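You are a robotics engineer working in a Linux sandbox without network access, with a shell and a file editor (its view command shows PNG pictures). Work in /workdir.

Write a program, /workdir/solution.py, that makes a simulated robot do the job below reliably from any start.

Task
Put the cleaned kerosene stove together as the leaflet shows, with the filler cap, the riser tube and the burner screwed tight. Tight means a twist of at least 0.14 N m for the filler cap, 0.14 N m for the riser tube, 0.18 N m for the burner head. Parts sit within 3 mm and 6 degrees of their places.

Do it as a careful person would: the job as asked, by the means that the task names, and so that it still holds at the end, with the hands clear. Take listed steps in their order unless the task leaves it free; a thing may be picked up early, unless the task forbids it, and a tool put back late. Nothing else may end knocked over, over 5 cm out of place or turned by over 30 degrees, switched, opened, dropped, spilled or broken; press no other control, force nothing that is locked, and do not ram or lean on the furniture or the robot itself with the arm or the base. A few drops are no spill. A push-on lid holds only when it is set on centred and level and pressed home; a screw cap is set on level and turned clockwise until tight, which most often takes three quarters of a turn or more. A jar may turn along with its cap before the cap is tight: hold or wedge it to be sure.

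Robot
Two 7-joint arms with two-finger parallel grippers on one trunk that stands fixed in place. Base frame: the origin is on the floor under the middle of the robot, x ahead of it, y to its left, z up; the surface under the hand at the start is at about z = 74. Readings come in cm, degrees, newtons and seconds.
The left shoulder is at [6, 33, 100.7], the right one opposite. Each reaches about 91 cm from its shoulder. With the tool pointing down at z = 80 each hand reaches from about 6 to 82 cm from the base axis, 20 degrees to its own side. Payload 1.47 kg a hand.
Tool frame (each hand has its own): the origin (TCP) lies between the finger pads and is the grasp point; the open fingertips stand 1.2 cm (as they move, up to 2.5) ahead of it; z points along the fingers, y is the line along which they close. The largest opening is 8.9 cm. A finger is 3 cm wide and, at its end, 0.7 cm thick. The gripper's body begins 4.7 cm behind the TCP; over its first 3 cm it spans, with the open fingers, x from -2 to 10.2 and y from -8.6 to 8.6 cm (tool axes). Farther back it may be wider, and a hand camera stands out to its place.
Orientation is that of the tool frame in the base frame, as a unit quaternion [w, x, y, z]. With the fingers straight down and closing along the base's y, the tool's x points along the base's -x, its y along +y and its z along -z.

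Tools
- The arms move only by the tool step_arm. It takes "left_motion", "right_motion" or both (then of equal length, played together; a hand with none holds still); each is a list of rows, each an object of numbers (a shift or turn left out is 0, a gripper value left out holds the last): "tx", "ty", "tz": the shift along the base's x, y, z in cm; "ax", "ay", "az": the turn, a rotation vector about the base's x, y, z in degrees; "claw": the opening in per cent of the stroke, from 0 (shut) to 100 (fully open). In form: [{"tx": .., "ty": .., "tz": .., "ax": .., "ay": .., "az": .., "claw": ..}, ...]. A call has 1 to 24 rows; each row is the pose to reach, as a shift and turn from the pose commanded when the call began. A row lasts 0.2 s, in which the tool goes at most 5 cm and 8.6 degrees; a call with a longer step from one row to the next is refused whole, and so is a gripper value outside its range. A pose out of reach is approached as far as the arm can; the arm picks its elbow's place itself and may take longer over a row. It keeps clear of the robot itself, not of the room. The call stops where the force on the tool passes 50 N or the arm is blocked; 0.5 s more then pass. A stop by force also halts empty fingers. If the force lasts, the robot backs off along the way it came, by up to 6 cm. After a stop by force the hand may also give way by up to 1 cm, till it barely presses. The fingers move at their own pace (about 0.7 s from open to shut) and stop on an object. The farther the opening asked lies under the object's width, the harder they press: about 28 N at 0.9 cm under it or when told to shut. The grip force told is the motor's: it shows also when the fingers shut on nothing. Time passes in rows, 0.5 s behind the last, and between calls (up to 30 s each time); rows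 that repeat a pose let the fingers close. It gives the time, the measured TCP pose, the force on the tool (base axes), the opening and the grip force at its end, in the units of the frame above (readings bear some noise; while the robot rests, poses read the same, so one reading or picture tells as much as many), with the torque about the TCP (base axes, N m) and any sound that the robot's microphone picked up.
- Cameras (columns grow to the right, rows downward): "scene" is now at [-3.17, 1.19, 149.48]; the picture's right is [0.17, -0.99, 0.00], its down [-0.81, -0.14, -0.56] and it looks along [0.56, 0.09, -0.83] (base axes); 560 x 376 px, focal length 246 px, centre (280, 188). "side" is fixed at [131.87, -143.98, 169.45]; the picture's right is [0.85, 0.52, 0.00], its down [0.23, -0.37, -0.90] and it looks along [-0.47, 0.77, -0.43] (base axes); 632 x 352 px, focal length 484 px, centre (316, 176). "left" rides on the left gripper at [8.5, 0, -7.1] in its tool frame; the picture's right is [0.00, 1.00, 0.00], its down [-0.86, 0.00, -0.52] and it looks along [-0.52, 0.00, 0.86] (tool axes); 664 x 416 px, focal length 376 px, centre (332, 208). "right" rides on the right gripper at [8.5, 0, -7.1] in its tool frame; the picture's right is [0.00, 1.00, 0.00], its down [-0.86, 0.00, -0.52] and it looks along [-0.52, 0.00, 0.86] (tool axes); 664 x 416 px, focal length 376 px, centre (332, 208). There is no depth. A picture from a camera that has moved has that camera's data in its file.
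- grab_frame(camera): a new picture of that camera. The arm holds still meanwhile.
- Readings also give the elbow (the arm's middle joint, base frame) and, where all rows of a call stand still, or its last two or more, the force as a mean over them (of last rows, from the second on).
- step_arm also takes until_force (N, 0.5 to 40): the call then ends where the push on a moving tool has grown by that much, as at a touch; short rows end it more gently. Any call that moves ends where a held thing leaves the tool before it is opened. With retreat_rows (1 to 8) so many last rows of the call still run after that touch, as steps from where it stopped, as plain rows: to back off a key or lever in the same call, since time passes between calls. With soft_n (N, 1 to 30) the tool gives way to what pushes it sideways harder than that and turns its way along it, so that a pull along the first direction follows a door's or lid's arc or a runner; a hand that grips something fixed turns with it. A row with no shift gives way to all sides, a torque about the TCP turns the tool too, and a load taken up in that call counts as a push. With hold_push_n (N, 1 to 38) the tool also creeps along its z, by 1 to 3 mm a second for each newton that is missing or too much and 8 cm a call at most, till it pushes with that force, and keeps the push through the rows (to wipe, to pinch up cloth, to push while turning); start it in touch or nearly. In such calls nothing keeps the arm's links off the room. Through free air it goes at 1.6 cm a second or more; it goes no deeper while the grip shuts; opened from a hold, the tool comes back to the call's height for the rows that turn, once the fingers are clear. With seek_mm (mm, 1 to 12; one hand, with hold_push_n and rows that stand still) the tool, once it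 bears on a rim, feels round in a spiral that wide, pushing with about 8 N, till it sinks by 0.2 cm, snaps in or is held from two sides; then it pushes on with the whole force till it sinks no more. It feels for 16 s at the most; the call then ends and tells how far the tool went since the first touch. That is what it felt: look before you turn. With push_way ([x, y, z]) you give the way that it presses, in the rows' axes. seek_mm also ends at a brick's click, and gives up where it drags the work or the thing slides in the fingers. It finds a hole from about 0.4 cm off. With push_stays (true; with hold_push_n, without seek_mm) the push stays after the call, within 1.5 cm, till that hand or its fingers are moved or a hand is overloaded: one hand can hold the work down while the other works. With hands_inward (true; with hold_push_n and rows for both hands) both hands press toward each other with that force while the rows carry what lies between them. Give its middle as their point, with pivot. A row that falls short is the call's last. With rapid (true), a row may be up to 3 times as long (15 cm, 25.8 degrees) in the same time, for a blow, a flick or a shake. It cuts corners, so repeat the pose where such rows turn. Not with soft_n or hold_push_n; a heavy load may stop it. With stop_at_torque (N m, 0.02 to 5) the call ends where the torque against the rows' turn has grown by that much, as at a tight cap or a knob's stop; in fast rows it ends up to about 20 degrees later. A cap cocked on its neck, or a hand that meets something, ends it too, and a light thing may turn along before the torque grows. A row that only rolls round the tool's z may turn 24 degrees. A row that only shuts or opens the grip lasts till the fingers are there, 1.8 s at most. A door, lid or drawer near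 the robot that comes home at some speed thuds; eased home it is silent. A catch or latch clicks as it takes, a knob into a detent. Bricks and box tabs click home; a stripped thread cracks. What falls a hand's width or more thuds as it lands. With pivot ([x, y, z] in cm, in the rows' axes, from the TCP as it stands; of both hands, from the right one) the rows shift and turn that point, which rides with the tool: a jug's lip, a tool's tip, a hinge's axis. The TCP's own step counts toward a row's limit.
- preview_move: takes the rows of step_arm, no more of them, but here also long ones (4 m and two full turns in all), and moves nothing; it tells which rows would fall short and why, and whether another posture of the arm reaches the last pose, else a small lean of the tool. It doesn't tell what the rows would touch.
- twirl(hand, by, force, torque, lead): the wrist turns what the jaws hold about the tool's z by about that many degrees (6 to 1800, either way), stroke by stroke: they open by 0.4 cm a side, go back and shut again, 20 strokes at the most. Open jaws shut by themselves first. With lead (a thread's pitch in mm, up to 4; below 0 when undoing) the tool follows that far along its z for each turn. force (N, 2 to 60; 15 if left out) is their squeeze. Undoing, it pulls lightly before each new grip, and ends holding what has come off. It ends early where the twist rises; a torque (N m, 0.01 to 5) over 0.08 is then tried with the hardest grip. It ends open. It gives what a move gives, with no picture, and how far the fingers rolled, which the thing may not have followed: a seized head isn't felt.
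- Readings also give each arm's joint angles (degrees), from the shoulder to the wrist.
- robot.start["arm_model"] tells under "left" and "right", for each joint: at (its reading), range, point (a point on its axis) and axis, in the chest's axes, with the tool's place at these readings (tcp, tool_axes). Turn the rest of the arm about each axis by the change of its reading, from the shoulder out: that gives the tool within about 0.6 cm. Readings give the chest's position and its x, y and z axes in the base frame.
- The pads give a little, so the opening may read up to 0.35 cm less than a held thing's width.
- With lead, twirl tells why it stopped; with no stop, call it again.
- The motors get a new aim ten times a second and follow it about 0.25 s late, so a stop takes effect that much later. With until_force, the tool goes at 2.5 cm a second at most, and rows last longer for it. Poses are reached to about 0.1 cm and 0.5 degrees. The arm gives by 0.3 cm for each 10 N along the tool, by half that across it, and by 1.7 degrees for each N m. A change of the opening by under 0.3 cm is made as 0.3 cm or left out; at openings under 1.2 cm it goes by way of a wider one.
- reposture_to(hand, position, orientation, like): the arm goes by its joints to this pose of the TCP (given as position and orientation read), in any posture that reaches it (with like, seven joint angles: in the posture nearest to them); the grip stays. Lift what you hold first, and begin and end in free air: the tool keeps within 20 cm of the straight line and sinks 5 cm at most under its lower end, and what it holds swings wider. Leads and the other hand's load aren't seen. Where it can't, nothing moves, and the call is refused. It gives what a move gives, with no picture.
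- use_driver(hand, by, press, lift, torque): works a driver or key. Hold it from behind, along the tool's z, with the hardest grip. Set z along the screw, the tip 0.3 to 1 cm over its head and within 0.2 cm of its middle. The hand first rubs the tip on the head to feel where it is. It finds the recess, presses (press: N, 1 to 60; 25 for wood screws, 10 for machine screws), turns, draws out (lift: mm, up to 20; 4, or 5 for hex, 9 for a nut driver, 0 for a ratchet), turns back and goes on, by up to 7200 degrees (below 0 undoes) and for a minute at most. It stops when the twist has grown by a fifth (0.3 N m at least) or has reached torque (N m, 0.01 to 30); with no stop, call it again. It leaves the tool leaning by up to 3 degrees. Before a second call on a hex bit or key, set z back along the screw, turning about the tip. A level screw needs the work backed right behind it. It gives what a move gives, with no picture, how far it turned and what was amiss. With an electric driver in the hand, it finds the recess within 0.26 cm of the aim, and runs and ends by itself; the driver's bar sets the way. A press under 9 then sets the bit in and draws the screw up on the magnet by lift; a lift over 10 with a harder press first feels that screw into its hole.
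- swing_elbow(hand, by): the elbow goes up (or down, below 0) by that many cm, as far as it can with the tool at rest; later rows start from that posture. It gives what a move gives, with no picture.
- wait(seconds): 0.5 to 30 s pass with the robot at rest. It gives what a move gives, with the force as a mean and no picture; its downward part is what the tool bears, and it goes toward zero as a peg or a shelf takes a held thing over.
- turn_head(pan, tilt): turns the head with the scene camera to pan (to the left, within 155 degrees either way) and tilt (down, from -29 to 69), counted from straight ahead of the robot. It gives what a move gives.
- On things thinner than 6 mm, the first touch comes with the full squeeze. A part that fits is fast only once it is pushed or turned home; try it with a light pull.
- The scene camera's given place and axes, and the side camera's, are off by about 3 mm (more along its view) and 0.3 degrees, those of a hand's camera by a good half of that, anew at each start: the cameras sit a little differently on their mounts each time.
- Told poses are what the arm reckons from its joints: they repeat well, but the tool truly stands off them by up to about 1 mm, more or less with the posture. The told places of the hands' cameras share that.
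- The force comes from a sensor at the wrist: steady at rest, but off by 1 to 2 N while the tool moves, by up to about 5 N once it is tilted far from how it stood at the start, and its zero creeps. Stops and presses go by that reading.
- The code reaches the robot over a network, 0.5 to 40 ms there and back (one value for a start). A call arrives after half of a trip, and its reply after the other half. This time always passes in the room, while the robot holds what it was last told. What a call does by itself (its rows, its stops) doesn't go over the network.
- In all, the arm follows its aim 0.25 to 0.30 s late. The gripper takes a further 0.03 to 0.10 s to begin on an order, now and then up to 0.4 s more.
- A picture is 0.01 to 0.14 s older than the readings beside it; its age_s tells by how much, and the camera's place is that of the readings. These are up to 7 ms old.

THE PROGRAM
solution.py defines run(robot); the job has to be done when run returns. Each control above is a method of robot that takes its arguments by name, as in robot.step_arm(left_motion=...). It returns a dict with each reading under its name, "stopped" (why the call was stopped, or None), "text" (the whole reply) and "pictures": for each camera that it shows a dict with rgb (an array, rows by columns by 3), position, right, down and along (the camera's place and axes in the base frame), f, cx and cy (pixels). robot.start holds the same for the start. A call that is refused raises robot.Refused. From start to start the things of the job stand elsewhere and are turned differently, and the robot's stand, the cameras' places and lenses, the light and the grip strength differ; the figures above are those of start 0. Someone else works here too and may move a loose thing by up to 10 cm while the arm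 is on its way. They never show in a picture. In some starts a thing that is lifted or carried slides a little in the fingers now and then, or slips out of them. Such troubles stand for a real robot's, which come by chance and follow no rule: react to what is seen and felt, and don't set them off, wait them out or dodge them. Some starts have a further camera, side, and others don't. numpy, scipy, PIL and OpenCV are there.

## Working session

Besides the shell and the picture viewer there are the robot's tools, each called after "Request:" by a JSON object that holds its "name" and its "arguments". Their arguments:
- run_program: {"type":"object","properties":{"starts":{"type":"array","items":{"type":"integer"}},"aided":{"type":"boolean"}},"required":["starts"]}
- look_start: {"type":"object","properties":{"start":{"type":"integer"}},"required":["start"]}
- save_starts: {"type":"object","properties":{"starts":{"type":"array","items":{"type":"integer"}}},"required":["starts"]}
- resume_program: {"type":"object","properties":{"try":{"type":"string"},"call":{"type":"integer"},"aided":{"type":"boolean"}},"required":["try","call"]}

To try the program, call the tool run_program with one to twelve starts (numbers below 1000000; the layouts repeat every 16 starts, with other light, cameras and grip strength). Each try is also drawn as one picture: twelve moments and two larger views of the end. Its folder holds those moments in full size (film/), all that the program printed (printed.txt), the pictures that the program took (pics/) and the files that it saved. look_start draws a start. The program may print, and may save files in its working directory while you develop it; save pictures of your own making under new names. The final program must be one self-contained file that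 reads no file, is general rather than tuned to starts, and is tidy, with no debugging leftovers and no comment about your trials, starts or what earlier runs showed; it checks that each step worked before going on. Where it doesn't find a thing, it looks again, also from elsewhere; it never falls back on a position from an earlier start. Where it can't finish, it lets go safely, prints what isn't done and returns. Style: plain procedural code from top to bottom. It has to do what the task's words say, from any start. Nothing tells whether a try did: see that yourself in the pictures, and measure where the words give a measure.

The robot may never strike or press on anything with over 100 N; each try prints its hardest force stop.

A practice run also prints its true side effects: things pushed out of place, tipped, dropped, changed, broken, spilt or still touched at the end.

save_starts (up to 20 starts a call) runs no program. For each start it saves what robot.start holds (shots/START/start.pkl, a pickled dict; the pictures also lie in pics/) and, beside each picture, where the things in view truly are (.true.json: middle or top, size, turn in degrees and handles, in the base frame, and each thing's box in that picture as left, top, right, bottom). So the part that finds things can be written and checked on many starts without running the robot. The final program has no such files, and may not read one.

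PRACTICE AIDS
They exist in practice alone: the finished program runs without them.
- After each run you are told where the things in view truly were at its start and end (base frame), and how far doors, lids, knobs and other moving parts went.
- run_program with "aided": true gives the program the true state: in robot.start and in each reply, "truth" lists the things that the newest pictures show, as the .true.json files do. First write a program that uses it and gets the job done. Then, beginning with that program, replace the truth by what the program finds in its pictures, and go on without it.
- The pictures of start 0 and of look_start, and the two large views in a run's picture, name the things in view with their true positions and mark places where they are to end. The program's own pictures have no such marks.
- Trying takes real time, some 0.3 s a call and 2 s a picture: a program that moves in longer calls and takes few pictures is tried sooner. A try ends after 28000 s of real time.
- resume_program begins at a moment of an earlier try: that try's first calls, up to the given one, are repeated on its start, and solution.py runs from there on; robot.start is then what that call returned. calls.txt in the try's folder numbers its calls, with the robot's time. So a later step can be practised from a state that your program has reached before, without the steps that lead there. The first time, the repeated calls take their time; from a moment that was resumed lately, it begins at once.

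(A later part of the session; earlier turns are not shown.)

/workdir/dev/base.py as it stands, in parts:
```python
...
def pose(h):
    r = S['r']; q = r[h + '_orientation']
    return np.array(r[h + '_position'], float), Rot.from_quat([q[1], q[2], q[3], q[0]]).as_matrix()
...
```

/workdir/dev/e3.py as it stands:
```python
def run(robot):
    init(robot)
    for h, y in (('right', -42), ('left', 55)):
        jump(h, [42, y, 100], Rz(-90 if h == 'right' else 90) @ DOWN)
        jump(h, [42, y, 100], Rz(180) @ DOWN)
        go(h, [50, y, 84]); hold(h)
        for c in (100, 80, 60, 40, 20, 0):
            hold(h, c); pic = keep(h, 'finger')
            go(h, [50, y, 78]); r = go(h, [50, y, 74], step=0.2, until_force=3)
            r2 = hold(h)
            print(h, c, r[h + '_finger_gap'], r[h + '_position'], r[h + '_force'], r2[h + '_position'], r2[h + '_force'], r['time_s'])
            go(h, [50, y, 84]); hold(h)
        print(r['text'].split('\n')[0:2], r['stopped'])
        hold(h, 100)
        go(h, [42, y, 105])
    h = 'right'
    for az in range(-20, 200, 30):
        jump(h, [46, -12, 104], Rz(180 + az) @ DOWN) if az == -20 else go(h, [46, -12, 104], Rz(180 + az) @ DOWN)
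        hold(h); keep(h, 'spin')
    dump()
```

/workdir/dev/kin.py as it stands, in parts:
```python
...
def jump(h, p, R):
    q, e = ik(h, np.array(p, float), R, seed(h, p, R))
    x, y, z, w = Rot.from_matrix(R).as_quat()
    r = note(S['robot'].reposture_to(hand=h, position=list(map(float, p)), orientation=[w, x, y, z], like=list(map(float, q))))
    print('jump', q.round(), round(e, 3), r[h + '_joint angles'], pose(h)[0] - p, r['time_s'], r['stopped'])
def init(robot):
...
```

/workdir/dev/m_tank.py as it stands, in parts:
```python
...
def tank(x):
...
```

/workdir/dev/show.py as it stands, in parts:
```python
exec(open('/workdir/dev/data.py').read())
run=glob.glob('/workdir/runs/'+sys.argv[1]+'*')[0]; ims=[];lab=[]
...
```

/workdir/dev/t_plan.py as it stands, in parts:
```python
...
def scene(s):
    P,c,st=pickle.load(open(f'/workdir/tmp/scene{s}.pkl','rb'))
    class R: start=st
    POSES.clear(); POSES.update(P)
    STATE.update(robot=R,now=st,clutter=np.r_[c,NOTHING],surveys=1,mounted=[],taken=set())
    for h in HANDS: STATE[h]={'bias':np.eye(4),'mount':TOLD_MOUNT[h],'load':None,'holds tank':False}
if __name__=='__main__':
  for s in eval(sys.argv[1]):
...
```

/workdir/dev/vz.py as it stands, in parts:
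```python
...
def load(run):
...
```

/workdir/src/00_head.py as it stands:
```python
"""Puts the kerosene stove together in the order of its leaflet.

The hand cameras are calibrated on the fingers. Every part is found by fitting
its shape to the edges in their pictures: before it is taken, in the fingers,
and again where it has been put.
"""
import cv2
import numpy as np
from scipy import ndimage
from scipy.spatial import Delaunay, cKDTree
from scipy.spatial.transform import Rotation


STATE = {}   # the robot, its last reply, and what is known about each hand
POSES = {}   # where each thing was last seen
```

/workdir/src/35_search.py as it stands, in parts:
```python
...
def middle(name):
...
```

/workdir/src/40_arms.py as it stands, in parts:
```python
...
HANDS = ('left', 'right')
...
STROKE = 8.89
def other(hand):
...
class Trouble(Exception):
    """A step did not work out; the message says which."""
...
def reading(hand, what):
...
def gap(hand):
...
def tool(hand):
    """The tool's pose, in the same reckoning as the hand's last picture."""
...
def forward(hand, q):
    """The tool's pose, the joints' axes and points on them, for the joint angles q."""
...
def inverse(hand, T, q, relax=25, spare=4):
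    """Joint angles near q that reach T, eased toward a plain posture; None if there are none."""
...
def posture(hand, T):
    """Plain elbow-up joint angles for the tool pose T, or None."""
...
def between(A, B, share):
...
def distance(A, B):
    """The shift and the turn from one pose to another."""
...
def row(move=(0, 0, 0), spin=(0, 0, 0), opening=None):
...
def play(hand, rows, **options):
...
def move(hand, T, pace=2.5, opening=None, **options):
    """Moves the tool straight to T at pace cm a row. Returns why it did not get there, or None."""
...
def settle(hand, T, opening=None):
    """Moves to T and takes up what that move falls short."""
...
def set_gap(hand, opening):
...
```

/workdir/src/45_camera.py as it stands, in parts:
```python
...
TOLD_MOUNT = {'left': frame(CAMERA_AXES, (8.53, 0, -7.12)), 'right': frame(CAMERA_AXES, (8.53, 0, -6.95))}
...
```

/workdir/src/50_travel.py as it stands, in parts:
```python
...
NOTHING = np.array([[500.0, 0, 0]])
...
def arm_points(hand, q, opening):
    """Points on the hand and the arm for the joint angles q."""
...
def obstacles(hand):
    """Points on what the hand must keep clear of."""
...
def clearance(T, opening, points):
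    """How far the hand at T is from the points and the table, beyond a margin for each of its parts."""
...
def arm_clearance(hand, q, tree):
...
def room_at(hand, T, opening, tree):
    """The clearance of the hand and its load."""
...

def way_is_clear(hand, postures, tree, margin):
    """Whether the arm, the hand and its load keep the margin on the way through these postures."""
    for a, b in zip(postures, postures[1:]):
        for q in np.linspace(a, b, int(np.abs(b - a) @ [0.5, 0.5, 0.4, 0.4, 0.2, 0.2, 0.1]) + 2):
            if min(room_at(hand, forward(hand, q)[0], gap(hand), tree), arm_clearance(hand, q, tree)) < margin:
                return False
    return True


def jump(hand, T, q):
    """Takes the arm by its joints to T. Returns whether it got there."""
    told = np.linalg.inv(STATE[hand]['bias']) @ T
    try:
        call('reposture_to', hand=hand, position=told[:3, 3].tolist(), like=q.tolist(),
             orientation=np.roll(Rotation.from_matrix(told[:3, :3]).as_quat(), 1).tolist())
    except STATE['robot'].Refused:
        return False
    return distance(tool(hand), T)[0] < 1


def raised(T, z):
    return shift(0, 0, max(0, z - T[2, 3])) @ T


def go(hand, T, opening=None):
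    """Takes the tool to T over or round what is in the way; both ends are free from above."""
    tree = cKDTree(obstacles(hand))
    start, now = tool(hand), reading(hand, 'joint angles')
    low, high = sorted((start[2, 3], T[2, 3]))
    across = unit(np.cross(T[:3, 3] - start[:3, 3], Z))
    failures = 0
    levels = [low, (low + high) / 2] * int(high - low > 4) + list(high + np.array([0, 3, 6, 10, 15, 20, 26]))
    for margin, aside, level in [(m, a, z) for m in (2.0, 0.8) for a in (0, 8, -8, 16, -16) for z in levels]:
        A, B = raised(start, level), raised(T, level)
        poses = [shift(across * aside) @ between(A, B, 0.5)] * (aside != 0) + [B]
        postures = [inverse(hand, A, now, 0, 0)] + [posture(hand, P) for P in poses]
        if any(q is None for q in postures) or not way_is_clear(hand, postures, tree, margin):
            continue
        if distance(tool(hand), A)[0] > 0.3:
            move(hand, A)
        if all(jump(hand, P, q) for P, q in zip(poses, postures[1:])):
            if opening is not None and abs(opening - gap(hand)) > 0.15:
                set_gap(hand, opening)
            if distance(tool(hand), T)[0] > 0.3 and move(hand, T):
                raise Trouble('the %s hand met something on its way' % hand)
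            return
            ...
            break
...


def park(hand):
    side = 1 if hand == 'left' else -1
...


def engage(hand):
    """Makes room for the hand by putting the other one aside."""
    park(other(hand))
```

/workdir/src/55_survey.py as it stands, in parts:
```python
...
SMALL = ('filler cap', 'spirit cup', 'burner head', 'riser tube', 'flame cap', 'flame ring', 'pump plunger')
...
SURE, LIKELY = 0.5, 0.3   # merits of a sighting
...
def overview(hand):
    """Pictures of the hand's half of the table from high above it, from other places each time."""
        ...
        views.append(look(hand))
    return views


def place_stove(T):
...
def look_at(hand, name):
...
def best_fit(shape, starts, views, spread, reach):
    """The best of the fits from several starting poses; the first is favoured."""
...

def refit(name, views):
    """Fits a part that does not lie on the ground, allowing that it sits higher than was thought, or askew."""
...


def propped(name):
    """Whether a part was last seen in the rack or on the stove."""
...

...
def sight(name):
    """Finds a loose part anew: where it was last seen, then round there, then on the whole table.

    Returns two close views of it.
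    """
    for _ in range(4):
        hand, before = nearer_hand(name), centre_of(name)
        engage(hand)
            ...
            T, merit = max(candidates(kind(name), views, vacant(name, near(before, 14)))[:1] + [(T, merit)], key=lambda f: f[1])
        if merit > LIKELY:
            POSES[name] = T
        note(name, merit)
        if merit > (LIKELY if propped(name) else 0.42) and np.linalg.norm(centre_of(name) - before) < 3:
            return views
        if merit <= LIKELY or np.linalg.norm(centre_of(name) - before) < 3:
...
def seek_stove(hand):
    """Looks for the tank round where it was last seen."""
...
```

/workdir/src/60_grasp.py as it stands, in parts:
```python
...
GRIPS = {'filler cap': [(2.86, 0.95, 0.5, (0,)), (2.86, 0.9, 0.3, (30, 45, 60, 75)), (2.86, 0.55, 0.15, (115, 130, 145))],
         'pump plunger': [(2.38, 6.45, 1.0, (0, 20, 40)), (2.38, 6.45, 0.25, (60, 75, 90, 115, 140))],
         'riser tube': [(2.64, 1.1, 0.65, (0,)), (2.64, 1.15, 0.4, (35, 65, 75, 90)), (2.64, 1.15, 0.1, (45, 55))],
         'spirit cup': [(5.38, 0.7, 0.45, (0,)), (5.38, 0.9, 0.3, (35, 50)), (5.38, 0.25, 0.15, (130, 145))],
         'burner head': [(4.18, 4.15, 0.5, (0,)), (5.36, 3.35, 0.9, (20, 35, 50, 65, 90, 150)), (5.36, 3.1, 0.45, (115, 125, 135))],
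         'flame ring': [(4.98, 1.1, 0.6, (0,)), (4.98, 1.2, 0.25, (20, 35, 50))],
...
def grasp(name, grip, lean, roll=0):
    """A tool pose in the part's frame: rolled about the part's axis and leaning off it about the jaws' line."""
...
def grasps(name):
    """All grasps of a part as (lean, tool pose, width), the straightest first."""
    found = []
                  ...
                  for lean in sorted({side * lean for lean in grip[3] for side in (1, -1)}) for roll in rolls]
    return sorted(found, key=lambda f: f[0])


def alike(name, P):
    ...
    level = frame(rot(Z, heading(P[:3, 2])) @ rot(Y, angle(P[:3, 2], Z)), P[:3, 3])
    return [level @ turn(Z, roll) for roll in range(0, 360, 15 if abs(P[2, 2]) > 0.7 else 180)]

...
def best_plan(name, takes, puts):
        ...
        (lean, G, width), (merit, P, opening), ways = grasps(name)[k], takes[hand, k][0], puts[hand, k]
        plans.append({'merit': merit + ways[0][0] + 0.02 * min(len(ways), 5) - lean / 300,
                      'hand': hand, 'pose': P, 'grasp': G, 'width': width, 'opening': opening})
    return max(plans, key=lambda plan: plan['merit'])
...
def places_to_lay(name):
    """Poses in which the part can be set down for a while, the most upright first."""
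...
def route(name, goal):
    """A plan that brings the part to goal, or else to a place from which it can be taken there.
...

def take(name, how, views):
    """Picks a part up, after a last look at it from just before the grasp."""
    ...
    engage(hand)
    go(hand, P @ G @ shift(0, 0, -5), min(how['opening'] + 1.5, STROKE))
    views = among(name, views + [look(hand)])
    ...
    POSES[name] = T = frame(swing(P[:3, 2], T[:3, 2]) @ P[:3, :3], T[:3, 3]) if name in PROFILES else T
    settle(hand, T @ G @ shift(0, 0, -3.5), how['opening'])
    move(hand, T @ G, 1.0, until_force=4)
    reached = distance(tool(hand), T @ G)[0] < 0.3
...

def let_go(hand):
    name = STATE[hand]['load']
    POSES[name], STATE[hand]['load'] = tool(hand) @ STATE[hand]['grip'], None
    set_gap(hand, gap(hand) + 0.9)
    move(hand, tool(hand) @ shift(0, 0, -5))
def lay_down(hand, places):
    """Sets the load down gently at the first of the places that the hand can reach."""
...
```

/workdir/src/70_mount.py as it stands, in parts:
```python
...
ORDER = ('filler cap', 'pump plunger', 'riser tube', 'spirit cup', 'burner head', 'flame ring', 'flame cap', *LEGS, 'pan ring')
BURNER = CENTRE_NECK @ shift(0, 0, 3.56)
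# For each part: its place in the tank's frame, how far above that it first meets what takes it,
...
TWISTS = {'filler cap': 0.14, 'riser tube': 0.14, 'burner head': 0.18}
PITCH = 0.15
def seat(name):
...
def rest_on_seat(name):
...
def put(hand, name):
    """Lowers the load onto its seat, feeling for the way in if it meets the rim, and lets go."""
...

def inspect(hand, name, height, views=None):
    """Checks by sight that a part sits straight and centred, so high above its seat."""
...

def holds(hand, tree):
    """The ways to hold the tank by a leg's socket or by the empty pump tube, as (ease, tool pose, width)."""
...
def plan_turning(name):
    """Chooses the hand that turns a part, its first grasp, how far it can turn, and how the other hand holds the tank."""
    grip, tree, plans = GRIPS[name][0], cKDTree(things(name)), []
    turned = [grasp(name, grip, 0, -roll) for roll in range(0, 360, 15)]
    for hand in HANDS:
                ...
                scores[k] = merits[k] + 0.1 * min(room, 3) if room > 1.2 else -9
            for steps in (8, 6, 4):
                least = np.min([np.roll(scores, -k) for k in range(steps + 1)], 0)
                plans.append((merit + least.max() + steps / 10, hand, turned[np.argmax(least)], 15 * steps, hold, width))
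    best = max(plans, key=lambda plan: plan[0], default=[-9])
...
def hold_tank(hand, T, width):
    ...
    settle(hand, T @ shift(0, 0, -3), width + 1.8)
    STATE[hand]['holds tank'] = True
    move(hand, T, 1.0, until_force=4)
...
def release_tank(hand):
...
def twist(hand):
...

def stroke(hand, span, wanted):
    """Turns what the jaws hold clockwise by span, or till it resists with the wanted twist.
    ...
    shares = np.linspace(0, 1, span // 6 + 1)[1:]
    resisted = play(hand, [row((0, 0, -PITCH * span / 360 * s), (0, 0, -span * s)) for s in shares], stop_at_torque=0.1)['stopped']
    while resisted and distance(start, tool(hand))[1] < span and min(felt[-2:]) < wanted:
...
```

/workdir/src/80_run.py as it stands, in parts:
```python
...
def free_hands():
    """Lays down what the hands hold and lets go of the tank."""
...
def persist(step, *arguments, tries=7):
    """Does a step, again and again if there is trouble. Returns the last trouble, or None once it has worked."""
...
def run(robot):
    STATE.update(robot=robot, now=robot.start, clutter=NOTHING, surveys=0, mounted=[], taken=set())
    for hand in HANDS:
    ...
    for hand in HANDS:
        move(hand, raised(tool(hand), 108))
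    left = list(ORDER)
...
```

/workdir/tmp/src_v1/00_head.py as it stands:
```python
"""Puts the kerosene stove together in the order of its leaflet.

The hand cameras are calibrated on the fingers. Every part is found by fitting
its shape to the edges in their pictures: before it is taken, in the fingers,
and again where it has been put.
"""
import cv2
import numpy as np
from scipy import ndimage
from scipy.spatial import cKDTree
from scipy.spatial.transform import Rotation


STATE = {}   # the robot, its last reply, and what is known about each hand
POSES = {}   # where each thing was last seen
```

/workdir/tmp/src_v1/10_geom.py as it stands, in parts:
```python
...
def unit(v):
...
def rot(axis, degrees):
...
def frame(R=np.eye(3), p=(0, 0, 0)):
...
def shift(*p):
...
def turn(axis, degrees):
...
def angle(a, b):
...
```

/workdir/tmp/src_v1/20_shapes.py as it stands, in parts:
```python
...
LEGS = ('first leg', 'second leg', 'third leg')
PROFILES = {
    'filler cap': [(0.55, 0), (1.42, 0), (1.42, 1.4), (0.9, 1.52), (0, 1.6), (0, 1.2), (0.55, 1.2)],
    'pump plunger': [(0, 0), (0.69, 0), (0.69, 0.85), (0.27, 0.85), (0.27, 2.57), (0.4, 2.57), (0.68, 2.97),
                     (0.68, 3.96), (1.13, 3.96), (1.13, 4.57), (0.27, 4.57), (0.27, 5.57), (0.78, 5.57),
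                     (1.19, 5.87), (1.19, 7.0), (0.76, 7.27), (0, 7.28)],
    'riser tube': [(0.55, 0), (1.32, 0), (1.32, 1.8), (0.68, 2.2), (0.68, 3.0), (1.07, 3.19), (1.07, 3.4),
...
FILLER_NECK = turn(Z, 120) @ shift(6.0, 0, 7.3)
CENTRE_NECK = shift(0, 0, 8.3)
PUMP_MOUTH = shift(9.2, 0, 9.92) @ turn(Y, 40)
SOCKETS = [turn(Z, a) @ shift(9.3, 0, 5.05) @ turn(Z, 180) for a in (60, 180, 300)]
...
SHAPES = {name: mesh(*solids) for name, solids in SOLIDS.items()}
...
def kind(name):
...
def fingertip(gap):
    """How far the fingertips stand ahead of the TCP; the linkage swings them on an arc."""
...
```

View /workdir/tmp/a.png

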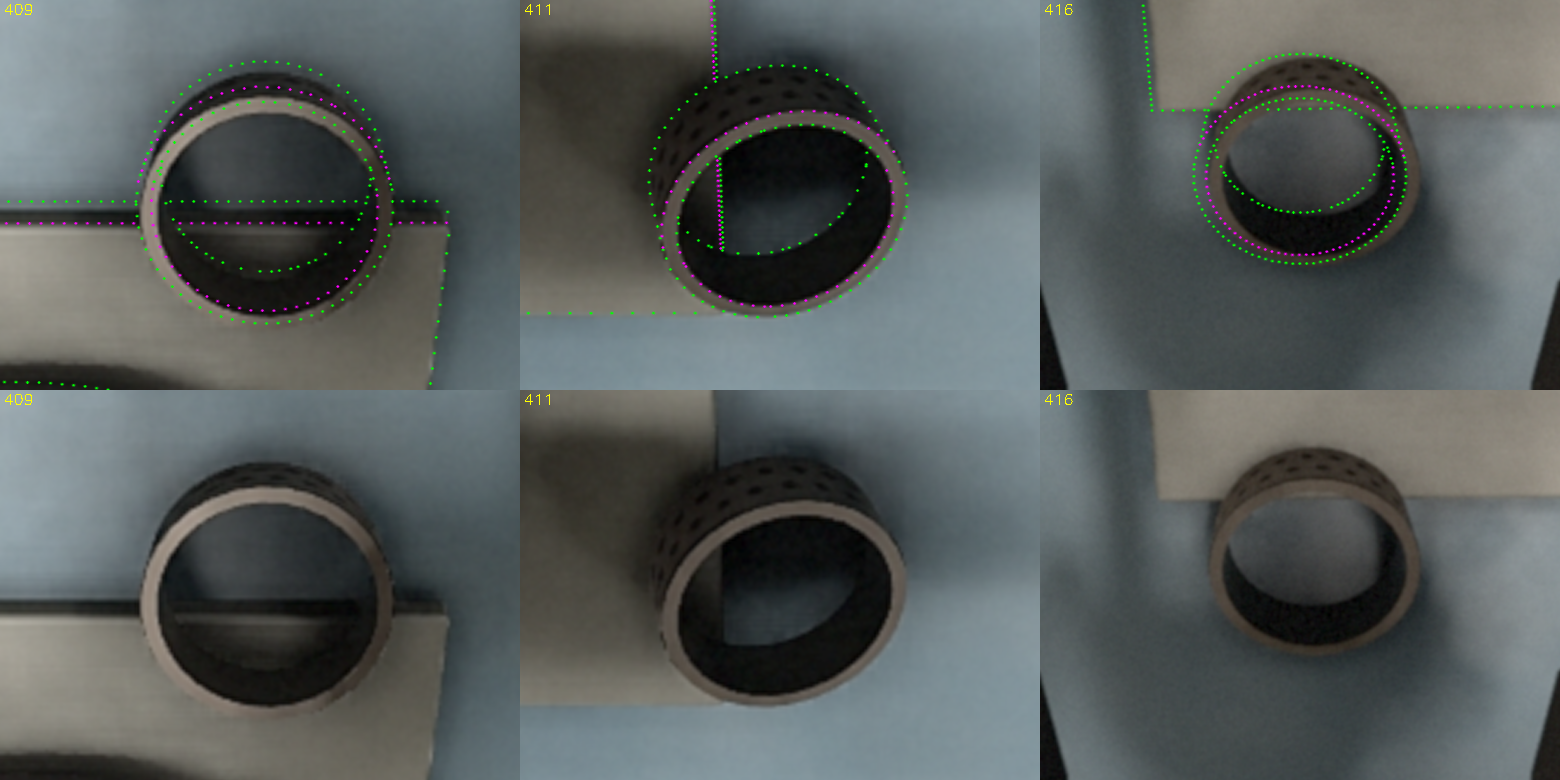

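```bash
cd /workdir && python3 - <<'E'
def sub(p,a,b):
    s=open(p).read(); assert a in s,(p,a); open(p,'w').write(s.replace(a,b))
def cut(p,a,b,new):
    s=open(p).read(); i=s.index(a); j=s.index(b,i) if b else len(s); open(p,'w').write(s[:i]+new+s[j:])
p='src/50_travel.py'
cut(p,'def way_is_clear(','def jump(','''def room_between(hand, a, b, tree):
    """The least clearance of the arm, the hand and its load on the way between two postures; it gives up under 0.8."""
    steps = np.linspace(0, 1, int(np.abs(b - a) @ [0.5, 0.5, 0.4, 0.4, 0.2, 0.2, 0.1]) + 2)
    least = 9
    for share in np.concatenate([steps[k::4] for k in (2, 0, 1, 3)]):
        q = a + share * (b - a)
        least = min(least, room_at(hand, forward(hand, q)[0], gap(hand), tree), arm_clearance(hand, q, tree))
        if least < 0.8:
            break
    return least


def column(hand, T, opening, tree, q=None):
    """Poses straight above T with their postures (which follow on from q, if given), as far as there is room and reach."""
    found, least = [], min(room_at(hand, T, opening, tree), 0.5) - 0.2
    for up in (0, 3, 6, 10, 15, 21, 28, 36):
        P = shift(0, 0, up) @ T
        there = posture(hand, P) if q is None else inverse(hand, P, q, 0, 0) if up else q
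        if there is None or room_at(hand, P, opening, tree) < least:
            break
        found.append((P, there))
    return found


def clear_ways(hand, T, opening, tree):
    """Yields ways to T that go up, across, perhaps by a point aside, and down, as lists of (pose, posture)."""
    start = tool(hand)
    halfway, across = between(start, T, 0.5), unit(np.cross(T[:3, 3] - start[:3, 3], Z))
    vias = [shift(across * aside + Z * up) @ halfway for aside in (0, 10, -10, 20, -20) for up in (4, 12, 20, 28)]
    vias = [[]] + [[(P, q)] for P in vias for q in [posture(hand, P)] if q is not None]
    rises, falls = column(hand, start, gap(hand), tree, reading(hand, 'joint angles')), column(hand, T, opening, tree)
    ways = [[a, *via, b] for a in rises for via in vias for b in falls]
    lengths = [np.linalg.norm(np.diff([start[:3, 3], *(P[:3, 3] for P, _ in way), T[:3, 3]], axis=0), axis=1).sum() + 6 * len(way)
               for way in ways]
    rooms, narrow = {}, []
    for k in np.argsort(lengths):
        while narrow and lengths[k] > lengths[narrow[0]] + 30:
            yield ways[narrow.pop(0)]
        room = 9
        for a, b in zip(ways[k], ways[k][1:]):
            if room >= 0.8 and (id(a), id(b)) not in rooms:
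                rooms[id(a), id(b)] = room_between(hand, a[1], b[1], tree)
            room = min(room, rooms.get((id(a), id(b)), 0))
        if room >= 2:
            yield ways[k]
        elif room >= 0.8:
            narrow.append(k)
    yield from (ways[k] for k in narrow)


''')
cut(p,'def raised(','def park(','''def go(hand, T, opening=None):
    """Takes the tool to T over or round what is in the way, and sets the opening before it comes down."""
    tree = cKDTree(obstacles(hand))
    for attempt in range(5):
        way = next(islice(clear_ways(hand, T, opening or gap(hand), tree), attempt * 3, None), None)
        if way is None:
            break
        if distance(tool(hand), way[0][0])[0] > 0.3:
            move(hand, way[0][0])
        if all(jump(hand, P, q) for P, q in way[1:]):
            if opening and abs(opening - gap(hand)) > 0.15:
                set_gap(hand, opening)
            if distance(tool(hand), T)[0] > 0.3 and move(hand, T):
                raise Trouble('the %s hand met something on its way' % hand)
            return
    raise Trouble('the %s hand has no clear way' % hand)


''')
sub(p,'''    park(other(hand))
''','''    park(other(hand))
    STATE['engaged'] = hand
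''')
sub('src/00_head.py','import cv2\n','from collections import Counter\nfrom itertools import islice\n\nimport cv2\n')
sub('src/80_run.py',"move(hand, raised(tool(hand), 108))","move(hand, shift(0, 0, max(0, 108 - tool(hand)[2, 3])) @ tool(hand))")
sub('src/80_run.py',"taken=set())","taken=set(), tried=Counter())")

p='src/55_survey.py'
cut(p,'def refit(','def propped(','''def polish(name, T, views, steps, spread, reach=(4, 2.5, 2)):
    """Fits a part from T and from poses shifted by the steps either way, since thin walls have edges close together."""
    starts = [T] + [shift(side * step) @ T for step in steps for side in (1, -1)]
    return best_fit(SHAPES[kind(name)], starts, views, spread, reach)


def refit(name, views):
    """Fits a part that does not lie on the ground, allowing that it sits higher than was thought, or askew."""
    ups = [POSES[name] @ shift(0, 0, up) for up in (0, 0.5, 1.1)]
    lean = min(10, 60 / np.ptp(SHAPES[kind(name)]['V'], axis=0).max())
    starts = ups + [ups[1] @ turn(rot(Z, a) @ X, lean) for a in range(0, 360, 90)]
    spread = [0.25, 0.25, 0.3, lean / 2, lean / 2, 0.01 if name in PROFILES else 3]
    return best_fit(SHAPES[kind(name)], starts, among(name, views), spread, (8, 4, 2.5, 2))


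''')
sub(p,'''        if merit > LIKELY:
            POSES[name] = T
        note''','''        if merit > LIKELY:
            POSES[name] = T
        if merit > LIKELY and abs(T[2, 2]) < 0.995:
            POSES[name] = polish(name, T, among(name, views), 0.3 * np.eye(3), [0.3] * 3 + [3] * 3)[0]
        note''')
sub(p,'''    Returns two close views of it.
    """
    for _ in range(4):''','''    """
    for _ in range(4):''')
sub(p,'''then on the whole table.

    """''','''then on the whole table."""''')
sub(p,'''< 3:
            return views
''','''< 3:
            return
''')

p='src/60_grasp.py'
sub(p,'''    return sorted(found, key=lambda f: f[0])
''','''    if name in SMALL:
        length = 2 * middle(name)[2]
        found += [(90, shift(0, 0, length / 2) @ turn(X, 90) @ shift(0, 0, 0.4 - fingertip(length)), length)]
    return sorted(found, key=lambda f: f[0])
''')
sub(p,'"""All grasps of a part as (lean, tool pose, width), the straightest first."""','"""All grasps of a part as (lean, tool pose, width), the straightest first; a small part may also be taken by its ends."""')
sub(p,"range(0, 360, 15 if abs(P[2, 2]) > 0.7 else 180)]","range(0, 360, 15)]")
sub(p,'''- lean / 300,
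                      'hand': hand, ''','''- lean / 300 - 0.3 * STATE['tried'][name, hand, k],
                      'hand': hand, 'number': k, ''')
cut(p,'def take(','    settle(hand, T @ G @ shift(0, 0, -3.5)','''def take(name, plan):
    """Picks a part up, after a last look at it from just before the grasp."""
    hand, P, G, width = plan['hand'], plan['pose'], plan['grasp'], plan['width']
    STATE['tried'][name, hand, plan['number']] += 1
    engage(hand)
    go(hand, P @ G @ shift(0, 0, -5), min(plan['opening'] + 1, STROKE))
    view, up = look(hand), P[:3, 2] if propped(name) else Z
    spread = [0.15, 0.15, 0.15, 0.7, 0.7, 0.01 if name in PROFILES else 1]
    T, support = polish(name, P, among(name, [view]), 0.25 * view['T'][:3, :2].T, spread, (7, 4, 2.5, 2))
    log('  last look', round(support, 2), T[:3, 3] - P[:3, 3], round(distance(T, P)[1], 1))
    if support < 0.22:
        raise Trouble('the %s is no longer where it was seen' % name)
''')
s=open(p).read().replace("how['opening']","plan['opening']"); open(p,'w').write(s)

p='src/70_mount.py'
cut(p,'BURNER = ','TWISTS','''RISER = CENTRE_NECK @ shift(0, 0, 0.05)
BURNER = RISER @ shift(0, 0, 3.68)
# For each part: its place in the tank's frame, how far above that it first meets what takes it,
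# and how far above that it comes to rest when it is only set on.
SEATS = {'filler cap': (FILLER_NECK, 1.0, 0.52), 'pump plunger': (PUMP_MOUTH @ shift(0, 0, -3.96), 3.96, 0),
         'riser tube': (RISER, 0.95, 0.48), 'spirit cup': (RISER @ shift(0, 0, 3.4), 1.29, 0),
         'burner head': (BURNER, 1.01, 0.42), 'flame ring': (BURNER @ shift(0, 0, 3.48), 1.4, 0),
         'flame cap': (BURNER @ shift(0, 0, 4.2), 0.7, 0), 'pan ring': (shift(0, 0, 18.82), 1.41, 0),
         **{name: (place @ shift(0, 0, -3.9), 3.9, 0) for name, place in zip(LEGS, SOCKETS)}}
''')
sub(p,'''    let_go(hand)
    POSES[name] = goal
''','''    let_go(hand)
    POSES[name] = goal
    STATE['mounted'].append(name)
''')
cut(p,'def inspect(','def holds(','''def inspect(hand, name, views=None):
    """Checks by sight that a part sits straight and centred on its seat. Returns how high above it."""
    views = views or look_at(hand, name)
    place = np.linalg.inv(POSES['tank']) @ POSES[name]
    STATE['mounted'].remove(name)
    if not find_stove([{**view, 'hiders': view['hiders'] + [(SHAPES[kind(name)], POSES[name])]} for view in views]):
        STATE['mounted'].append(name)
        seek_stove(hand)
        raise Trouble('the stove has been moved')
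    expected = POSES[name] = POSES['tank'] @ place
    POSES[name], support = refit(name, views)
    off = np.linalg.inv(seat(name)) @ POSES[name]
    askew = angle(off[:3, 2], Z) if name in PROFILES else distance(off, np.eye(4))[1]
    log('CHECK', name, round(support, 2), off[:3, 3], round(askew, 1))
    if support < 0.25 or np.linalg.norm(off[:2, 3]) > 0.32 or off[2, 3] > SEATS[name][2] + 0.3 or askew > 5.5:
        raise Trouble('the %s does not sit in its place' % name)
    STATE['mounted'].append(name)
    if name in PROFILES:
        POSES[name] = expected
    return off[2, 3]


''')
sub(p,"for steps in (8, 6, 4):","for steps in (12, 10, 8, 6, 4):")
sub(p,"least.max() + steps / 10","least.max() + steps / 20")
cut(p,'def stroke(',None,'''def roll(hand, degrees, pace, **options):
    """Rolls the tool about its own z at pace degrees a row; clockwise from above. Returns why it was stopped, or None."""
    shares = np.linspace(0, 1, int(abs(degrees) / pace) + 2)[1:]
    return play(hand, [row(spin=tool(hand)[:3, 2] * degrees * share) for share in shares], **options)['stopped']


def stroke(hand, span, pace, wanted):
    """Turns what the jaws hold clockwise by span, or till it resists with the wanted twist.

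    Returns how far it went and the twist that it met.
    """
    start, zero, felt = tool(hand), twist(hand), [0.0]
    resisted = roll(hand, span, pace, stop_at_torque=0.1)
    while resisted and distance(start, tool(hand))[1] < span + 5 and np.mean(felt[-2:]) < wanted and felt[-1] < 1.15 * wanted:
        play(hand, [row(spin=(0, 0, -2))] * 2)
        felt.append(twist(hand) - zero)
        resisted = len(felt) < 20 and max(felt[-3:]) > 0.05
    log('   twist', np.array(felt[1:]))
    return distance(start, tool(hand))[1], max(np.mean(felt[-2:]), felt[-1] / 1.15)


def tighten(name):
    """Screws a part that sits on its stud tight, stroke by stroke, while the other hand holds the tank."""
    hand, G, span, *hold = plan_turning(name)
    width, wanted, views, met = GRIPS[name][0][0], 1.4 * TWISTS[name], [], [0]
    hold_tank(other(hand), *hold)
    for aside in (-min(span, 90), 0):
        go(hand, seat(name) @ shift(0, 0, 6) @ turn(Z, aside) @ G, width + 2)
        views.append(look(hand))
    inspect(hand, name, views)
    height = (np.linalg.inv(seat(name)) @ POSES[name])[2, 3]
    settle(hand, seat(name) @ shift(0, 0, height + 2) @ G, width + 0.9)
    while height > -0.5 and len(met) < 30 and met[-1] < wanted and sum(felt > 1.1 * TWISTS[name] for felt in met) < 3:
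        move(hand, seat(name) @ shift(0, 0, max(height, 0)) @ G)
        set_gap(hand, width - 1)
        if abs(gap(hand) - width) > 0.4:
            break
        free = height - PITCH * span / 360 > SEATS[name][2] - 0.36
        turned, felt = stroke(hand, span if free else min(span, 135), 20 if free else 6, wanted)
        height, met = height - PITCH * turned / 360, met + [felt]
        POSES[name] = seat(name) @ shift(0, 0, max(height, 0))
        set_gap(hand, width + 0.9)
        if felt < wanted:
            roll(hand, -turned, 22)
    set_gap(hand, width + 0.9)
    move(hand, shift(0, 0, 6) @ tool(hand))
    engage(other(hand))
    release_tank(other(hand))
    log('tightened', name, np.array(met), 'height', round(height, 2))
    if max(met) < 1.1 * TWISTS[name]:
        raise Trouble('the %s is not tight' % name)
    POSES[name] = seat(name)


def pick_up(name):
    """Finds a part and takes it so that it can be put in its place, if need be after setting it down anew."""
    for _ in range(3):
        sight(name)
        plan, place = route(name, rest_on_seat(name))
        log('plan', plan['hand'], round(plan['merit'], 2), plan['width'], round(plan['opening'], 1), 'tilt', round(angle((plan['pose'] @ plan['grasp'])[:3, 2], -Z)), 'lean', grasps(name)[plan['number']][0], place is not None)
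        take(name, plan)
        if place is None:
            return plan['hand']
        lay_down(plan['hand'], [place] + places_to_lay(name))
    raise Trouble('the %s could not be turned the right way up' % name)


def mount(name):
    """Takes a part, from wherever it is, to its place on the stove, fixes it there and checks it."""
    if name not in STATE['mounted']:
        put(next((hand for hand in HANDS if STATE[hand]['load'] == name), None) or pick_up(name), name)
        checkpoint('put ' + name)
    if name in TWISTS:
        tighten(name)
    if inspect(STATE['engaged'], name) > 0.3:
        raise Trouble('the %s is not home' % name)
    checkpoint('done ' + name)
''')
E
cat > dev/fake.py <<'E'
# kinematic stand-in for the robot: tests planning and travel, with perfect perception
exec(open('/workdir/dev/data.py').read())
import traceback
OUT=[]
def log(*a):
    if a[0] in ('TROUBLE',): OUT.append('\n   !! '+str(a[1]))
    if a[0]=='plan' and (a[2]<0.2 or a[-1]): OUT.append(f"[{CUR[0][:7]} {a[1][0]} m{a[2]} w{a[3]} t{a[6]} L{a[8]}{' VIA'*a[9]}]")
    if a[0]=='turning': OUT.append(f"<{a[2][0]}{a[4]}>")
def note(*a): pass
def checkpoint(*a): pass
CUR=['']
class Fake:
    class Refused(Exception): pass
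    def __init__(s,st):
        s.start=st; s.q={h:np.array(st[h+'_joint angles'],float) for h in HANDS}; s.g={h:8.89 for h in HANDS}; s.w={h:0 for h in HANDS}; s.t=0; s.n=0; s.low={}
    def reply(s,stopped=None):
        r={'stopped':stopped,'text':'','time_s':s.t}; s.n+=1
        for h in HANDS:
            T=forward(h,s.q[h])[0]
            r.update({h+'_position':T[:3,3],h+'_orientation':np.roll(Rotation.from_matrix(T[:3,:3]).as_quat(),1),h+'_finger_gap':s.g[h],h+'_joint angles':s.q[h].copy(),h+'_force':np.zeros(3),h+'_wrist_torque':np.zeros(3)})
        return r
    def step_arm(s,left_motion=None,right_motion=None,**o):
        h='left' if left_motion else 'right'; rows=left_motion or right_motion; T0=forward(h,s.q[h])[0]; s.t+=.5+.2*len(rows)
        assert len(rows)<=24
        for r in rows:
            T=frame(Rotation.from_rotvec([r['ax'],r['ay'],r['az']],degrees=True).as_matrix()@T0[:3,:3],T0[:3,3]+[r['tx'],r['ty'],r['tz']])
            q=inverse(h,T,s.q[h],0,0)
            if q is None: OUT.append(f'\n   ~~ row falls short {CUR[0]} {h} {T[:3,3].round()} {s.q[h].round()} '+' '.join(f.name for f in traceback.extract_stack()[-6:-3])); break
            s.q[h]=q
            if 'claw' in r: s.g[h]=max(r['claw']*STROKE/100,min(s.w[h],s.g[h]))
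        if 'until_force' not in o and 'stop_at_torque' not in o and 'tank' in POSES:
            ot=arm_points(other(h),s.q[other(h)],s.g[other(h)])
            c=min(clearance(forward(h,s.q[h])[0],s.g[h],ot)+1,arm_clearance(h,s.q[h],cKDTree(ot))+1)
            if c<1.5: OUT.append(f'\n   ~~ arms close {c:.1f} {CUR[0]}')
        return s.reply()
    def reposture_to(s,hand,position,orientation,like):
        s.t+=1+np.abs(np.array(like)-s.q[hand]).max()/60; s.q[hand]=np.array(like); return s.reply()
def look(hand): return {'hiders':[],'T':tool(hand),'hand':hand,'tool':tool(hand)}
def in_hand(*a): return 1
def find_stove(*a): return True
def refit(name,views): return POSES[name],1
def polish(name,T,*a): return T,1
def candidates(name,views,spots): return [(POSES[CUR[0]],1)]
def among(name,views): return views
def height_over(hand,goal): return 0
def survey():
    for h in HANDS: overview(h)
_take,_hold,_stroke,_letgo=take,hold_tank,stroke,let_go
def take(name,plan): STATE['robot'].w[plan['hand']]=plan['width']; _take(name,plan)
def hold_tank(hand,T,w): STATE['robot'].w[hand]=w; STATE['robot'].w[other(hand)]=GRIPS[CUR[0]][0][0]; _hold(hand,T,w)
def stroke(hand,span,pace,wanted):
    t,f=_stroke(hand,span,pace,wanted); return t,0.3*((np.linalg.inv(seat(CUR[0]))@POSES[CUR[0]])[2,3]<0.1)
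def let_go(hand):
    n=STATE[hand]['load']; move(hand,shift(0,0,.5)@tool(hand)); _letgo(hand)
_mount=mount
def mount(name): CUR[0]=name; _mount(name)
def trial(s,change=None,order=None):
    global ORDER
    P,c,st=pickle.load(open(f'/workdir/tmp/scene{s}.pkl','rb'))
    POSES.clear(); POSES.update(P); OUT.clear(); r=Fake(st); t0=time.time()
    STATE.update(robot=r,clutter=np.r_[c,NOTHING],surveys=0,mounted=[],taken=set(),tried=Counter(),engaged='right'); STATE['now']=r.reply()
    for h in HANDS: STATE[h]={'bias':np.eye(4),'mount':TOLD_MOUNT[h],'load':None,'holds tank':False}
    for h in HANDS: move(h,shift(0,0,max(0,108-tool(h)[2,3]))@tool(h))
    if not order: survey()
    for name in ORDER:
        if order and name not in order:
            if ORDER.index(name)>ORDER.index(order[-1]): break
            POSES[name]=seat(name); STATE['mounted'].append(name); continue
        if change: change(name)
        if persist(mount,name,tries=3): OUT.append('\n   FAILED '+name); free_hands(); POSES[name]=seat(name); STATE['mounted']=list(ORDER[:ORDER.index(name)+1])
    persist(clear_hands)
    return f'{s}: sim {r.t:.0f}s {r.n} calls cpu {time.time()-t0:.0f}s '+' '.join(OUT)
_print=print
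def print(*a,**k):
    if not str(a[0]).startswith('Trouble'): _print(*a,**k)
if __name__=='__main__':
    for s in eval(sys.argv[1]): print(trial(s),flush=True)
E
export OMP_NUM_THREADS=1; time (timeout 560 python3 dev/fake.py "[0,1]" > tmp/o1.txt 2>&1 & timeout 560 python3 dev/fake.py "[13,7]" > tmp/o2.txt 2>&1; wait); cat tmp/o1.txt tmp/o2.txt
```

```text
0: sim 715s 419 calls cpu 80s <l180> 
   !! the left hand has no clear way 
   !! the left hand has no clear way 
   !! the left hand has no clear way 
   FAILED pump plunger <l180> <l180> 
   !! the right hand cannot look there 
   !! the right hand cannot look there 
   !! the right hand cannot look there 
   FAILED pan ring
1: sim 584s 341 calls cpu 98s <l180> [riser t l m-0.16 w2.64 t52 L45] 
   !! the left hand has no clear way [riser t l m-0.46 w2.64 t52 L45] 
   !! the left hand has no clear way [riser t l m-0.76 w2.64 t52 L45] 
   !! the left hand has no clear way 
   FAILED riser tube <r180>
13: sim 716s 422 calls cpu 117s <r180> <l180> [burner  r m0.26 w5.36 t45 L135 VIA] 
   ~~ arms close 1.3 burner head [burner  l m0.17 w5.36 t67 L50] <l180>
7: sim 818s 481 calls cpu 94s <l180> 
   !! the right hand cannot look there <l180> 
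   !! the right hand cannot look there <l180> 
   !! the right hand cannot look there 
   FAILED filler cap [riser t l m0.01 w2.64 t40 L55] <l180> <l180> 
   !! the right hand cannot look there <l180> 
   !! the right hand cannot look there <l180> 
   !! the right hand cannot look there 
   FAILED burner head 
   !! the right hand cannot look there 
   !! the right hand cannot look there 
   !! the right hand cannot look there 
   FAILED pan ring
real	3m32.174s
user	6m28.550s
sys	0m0.155s
```

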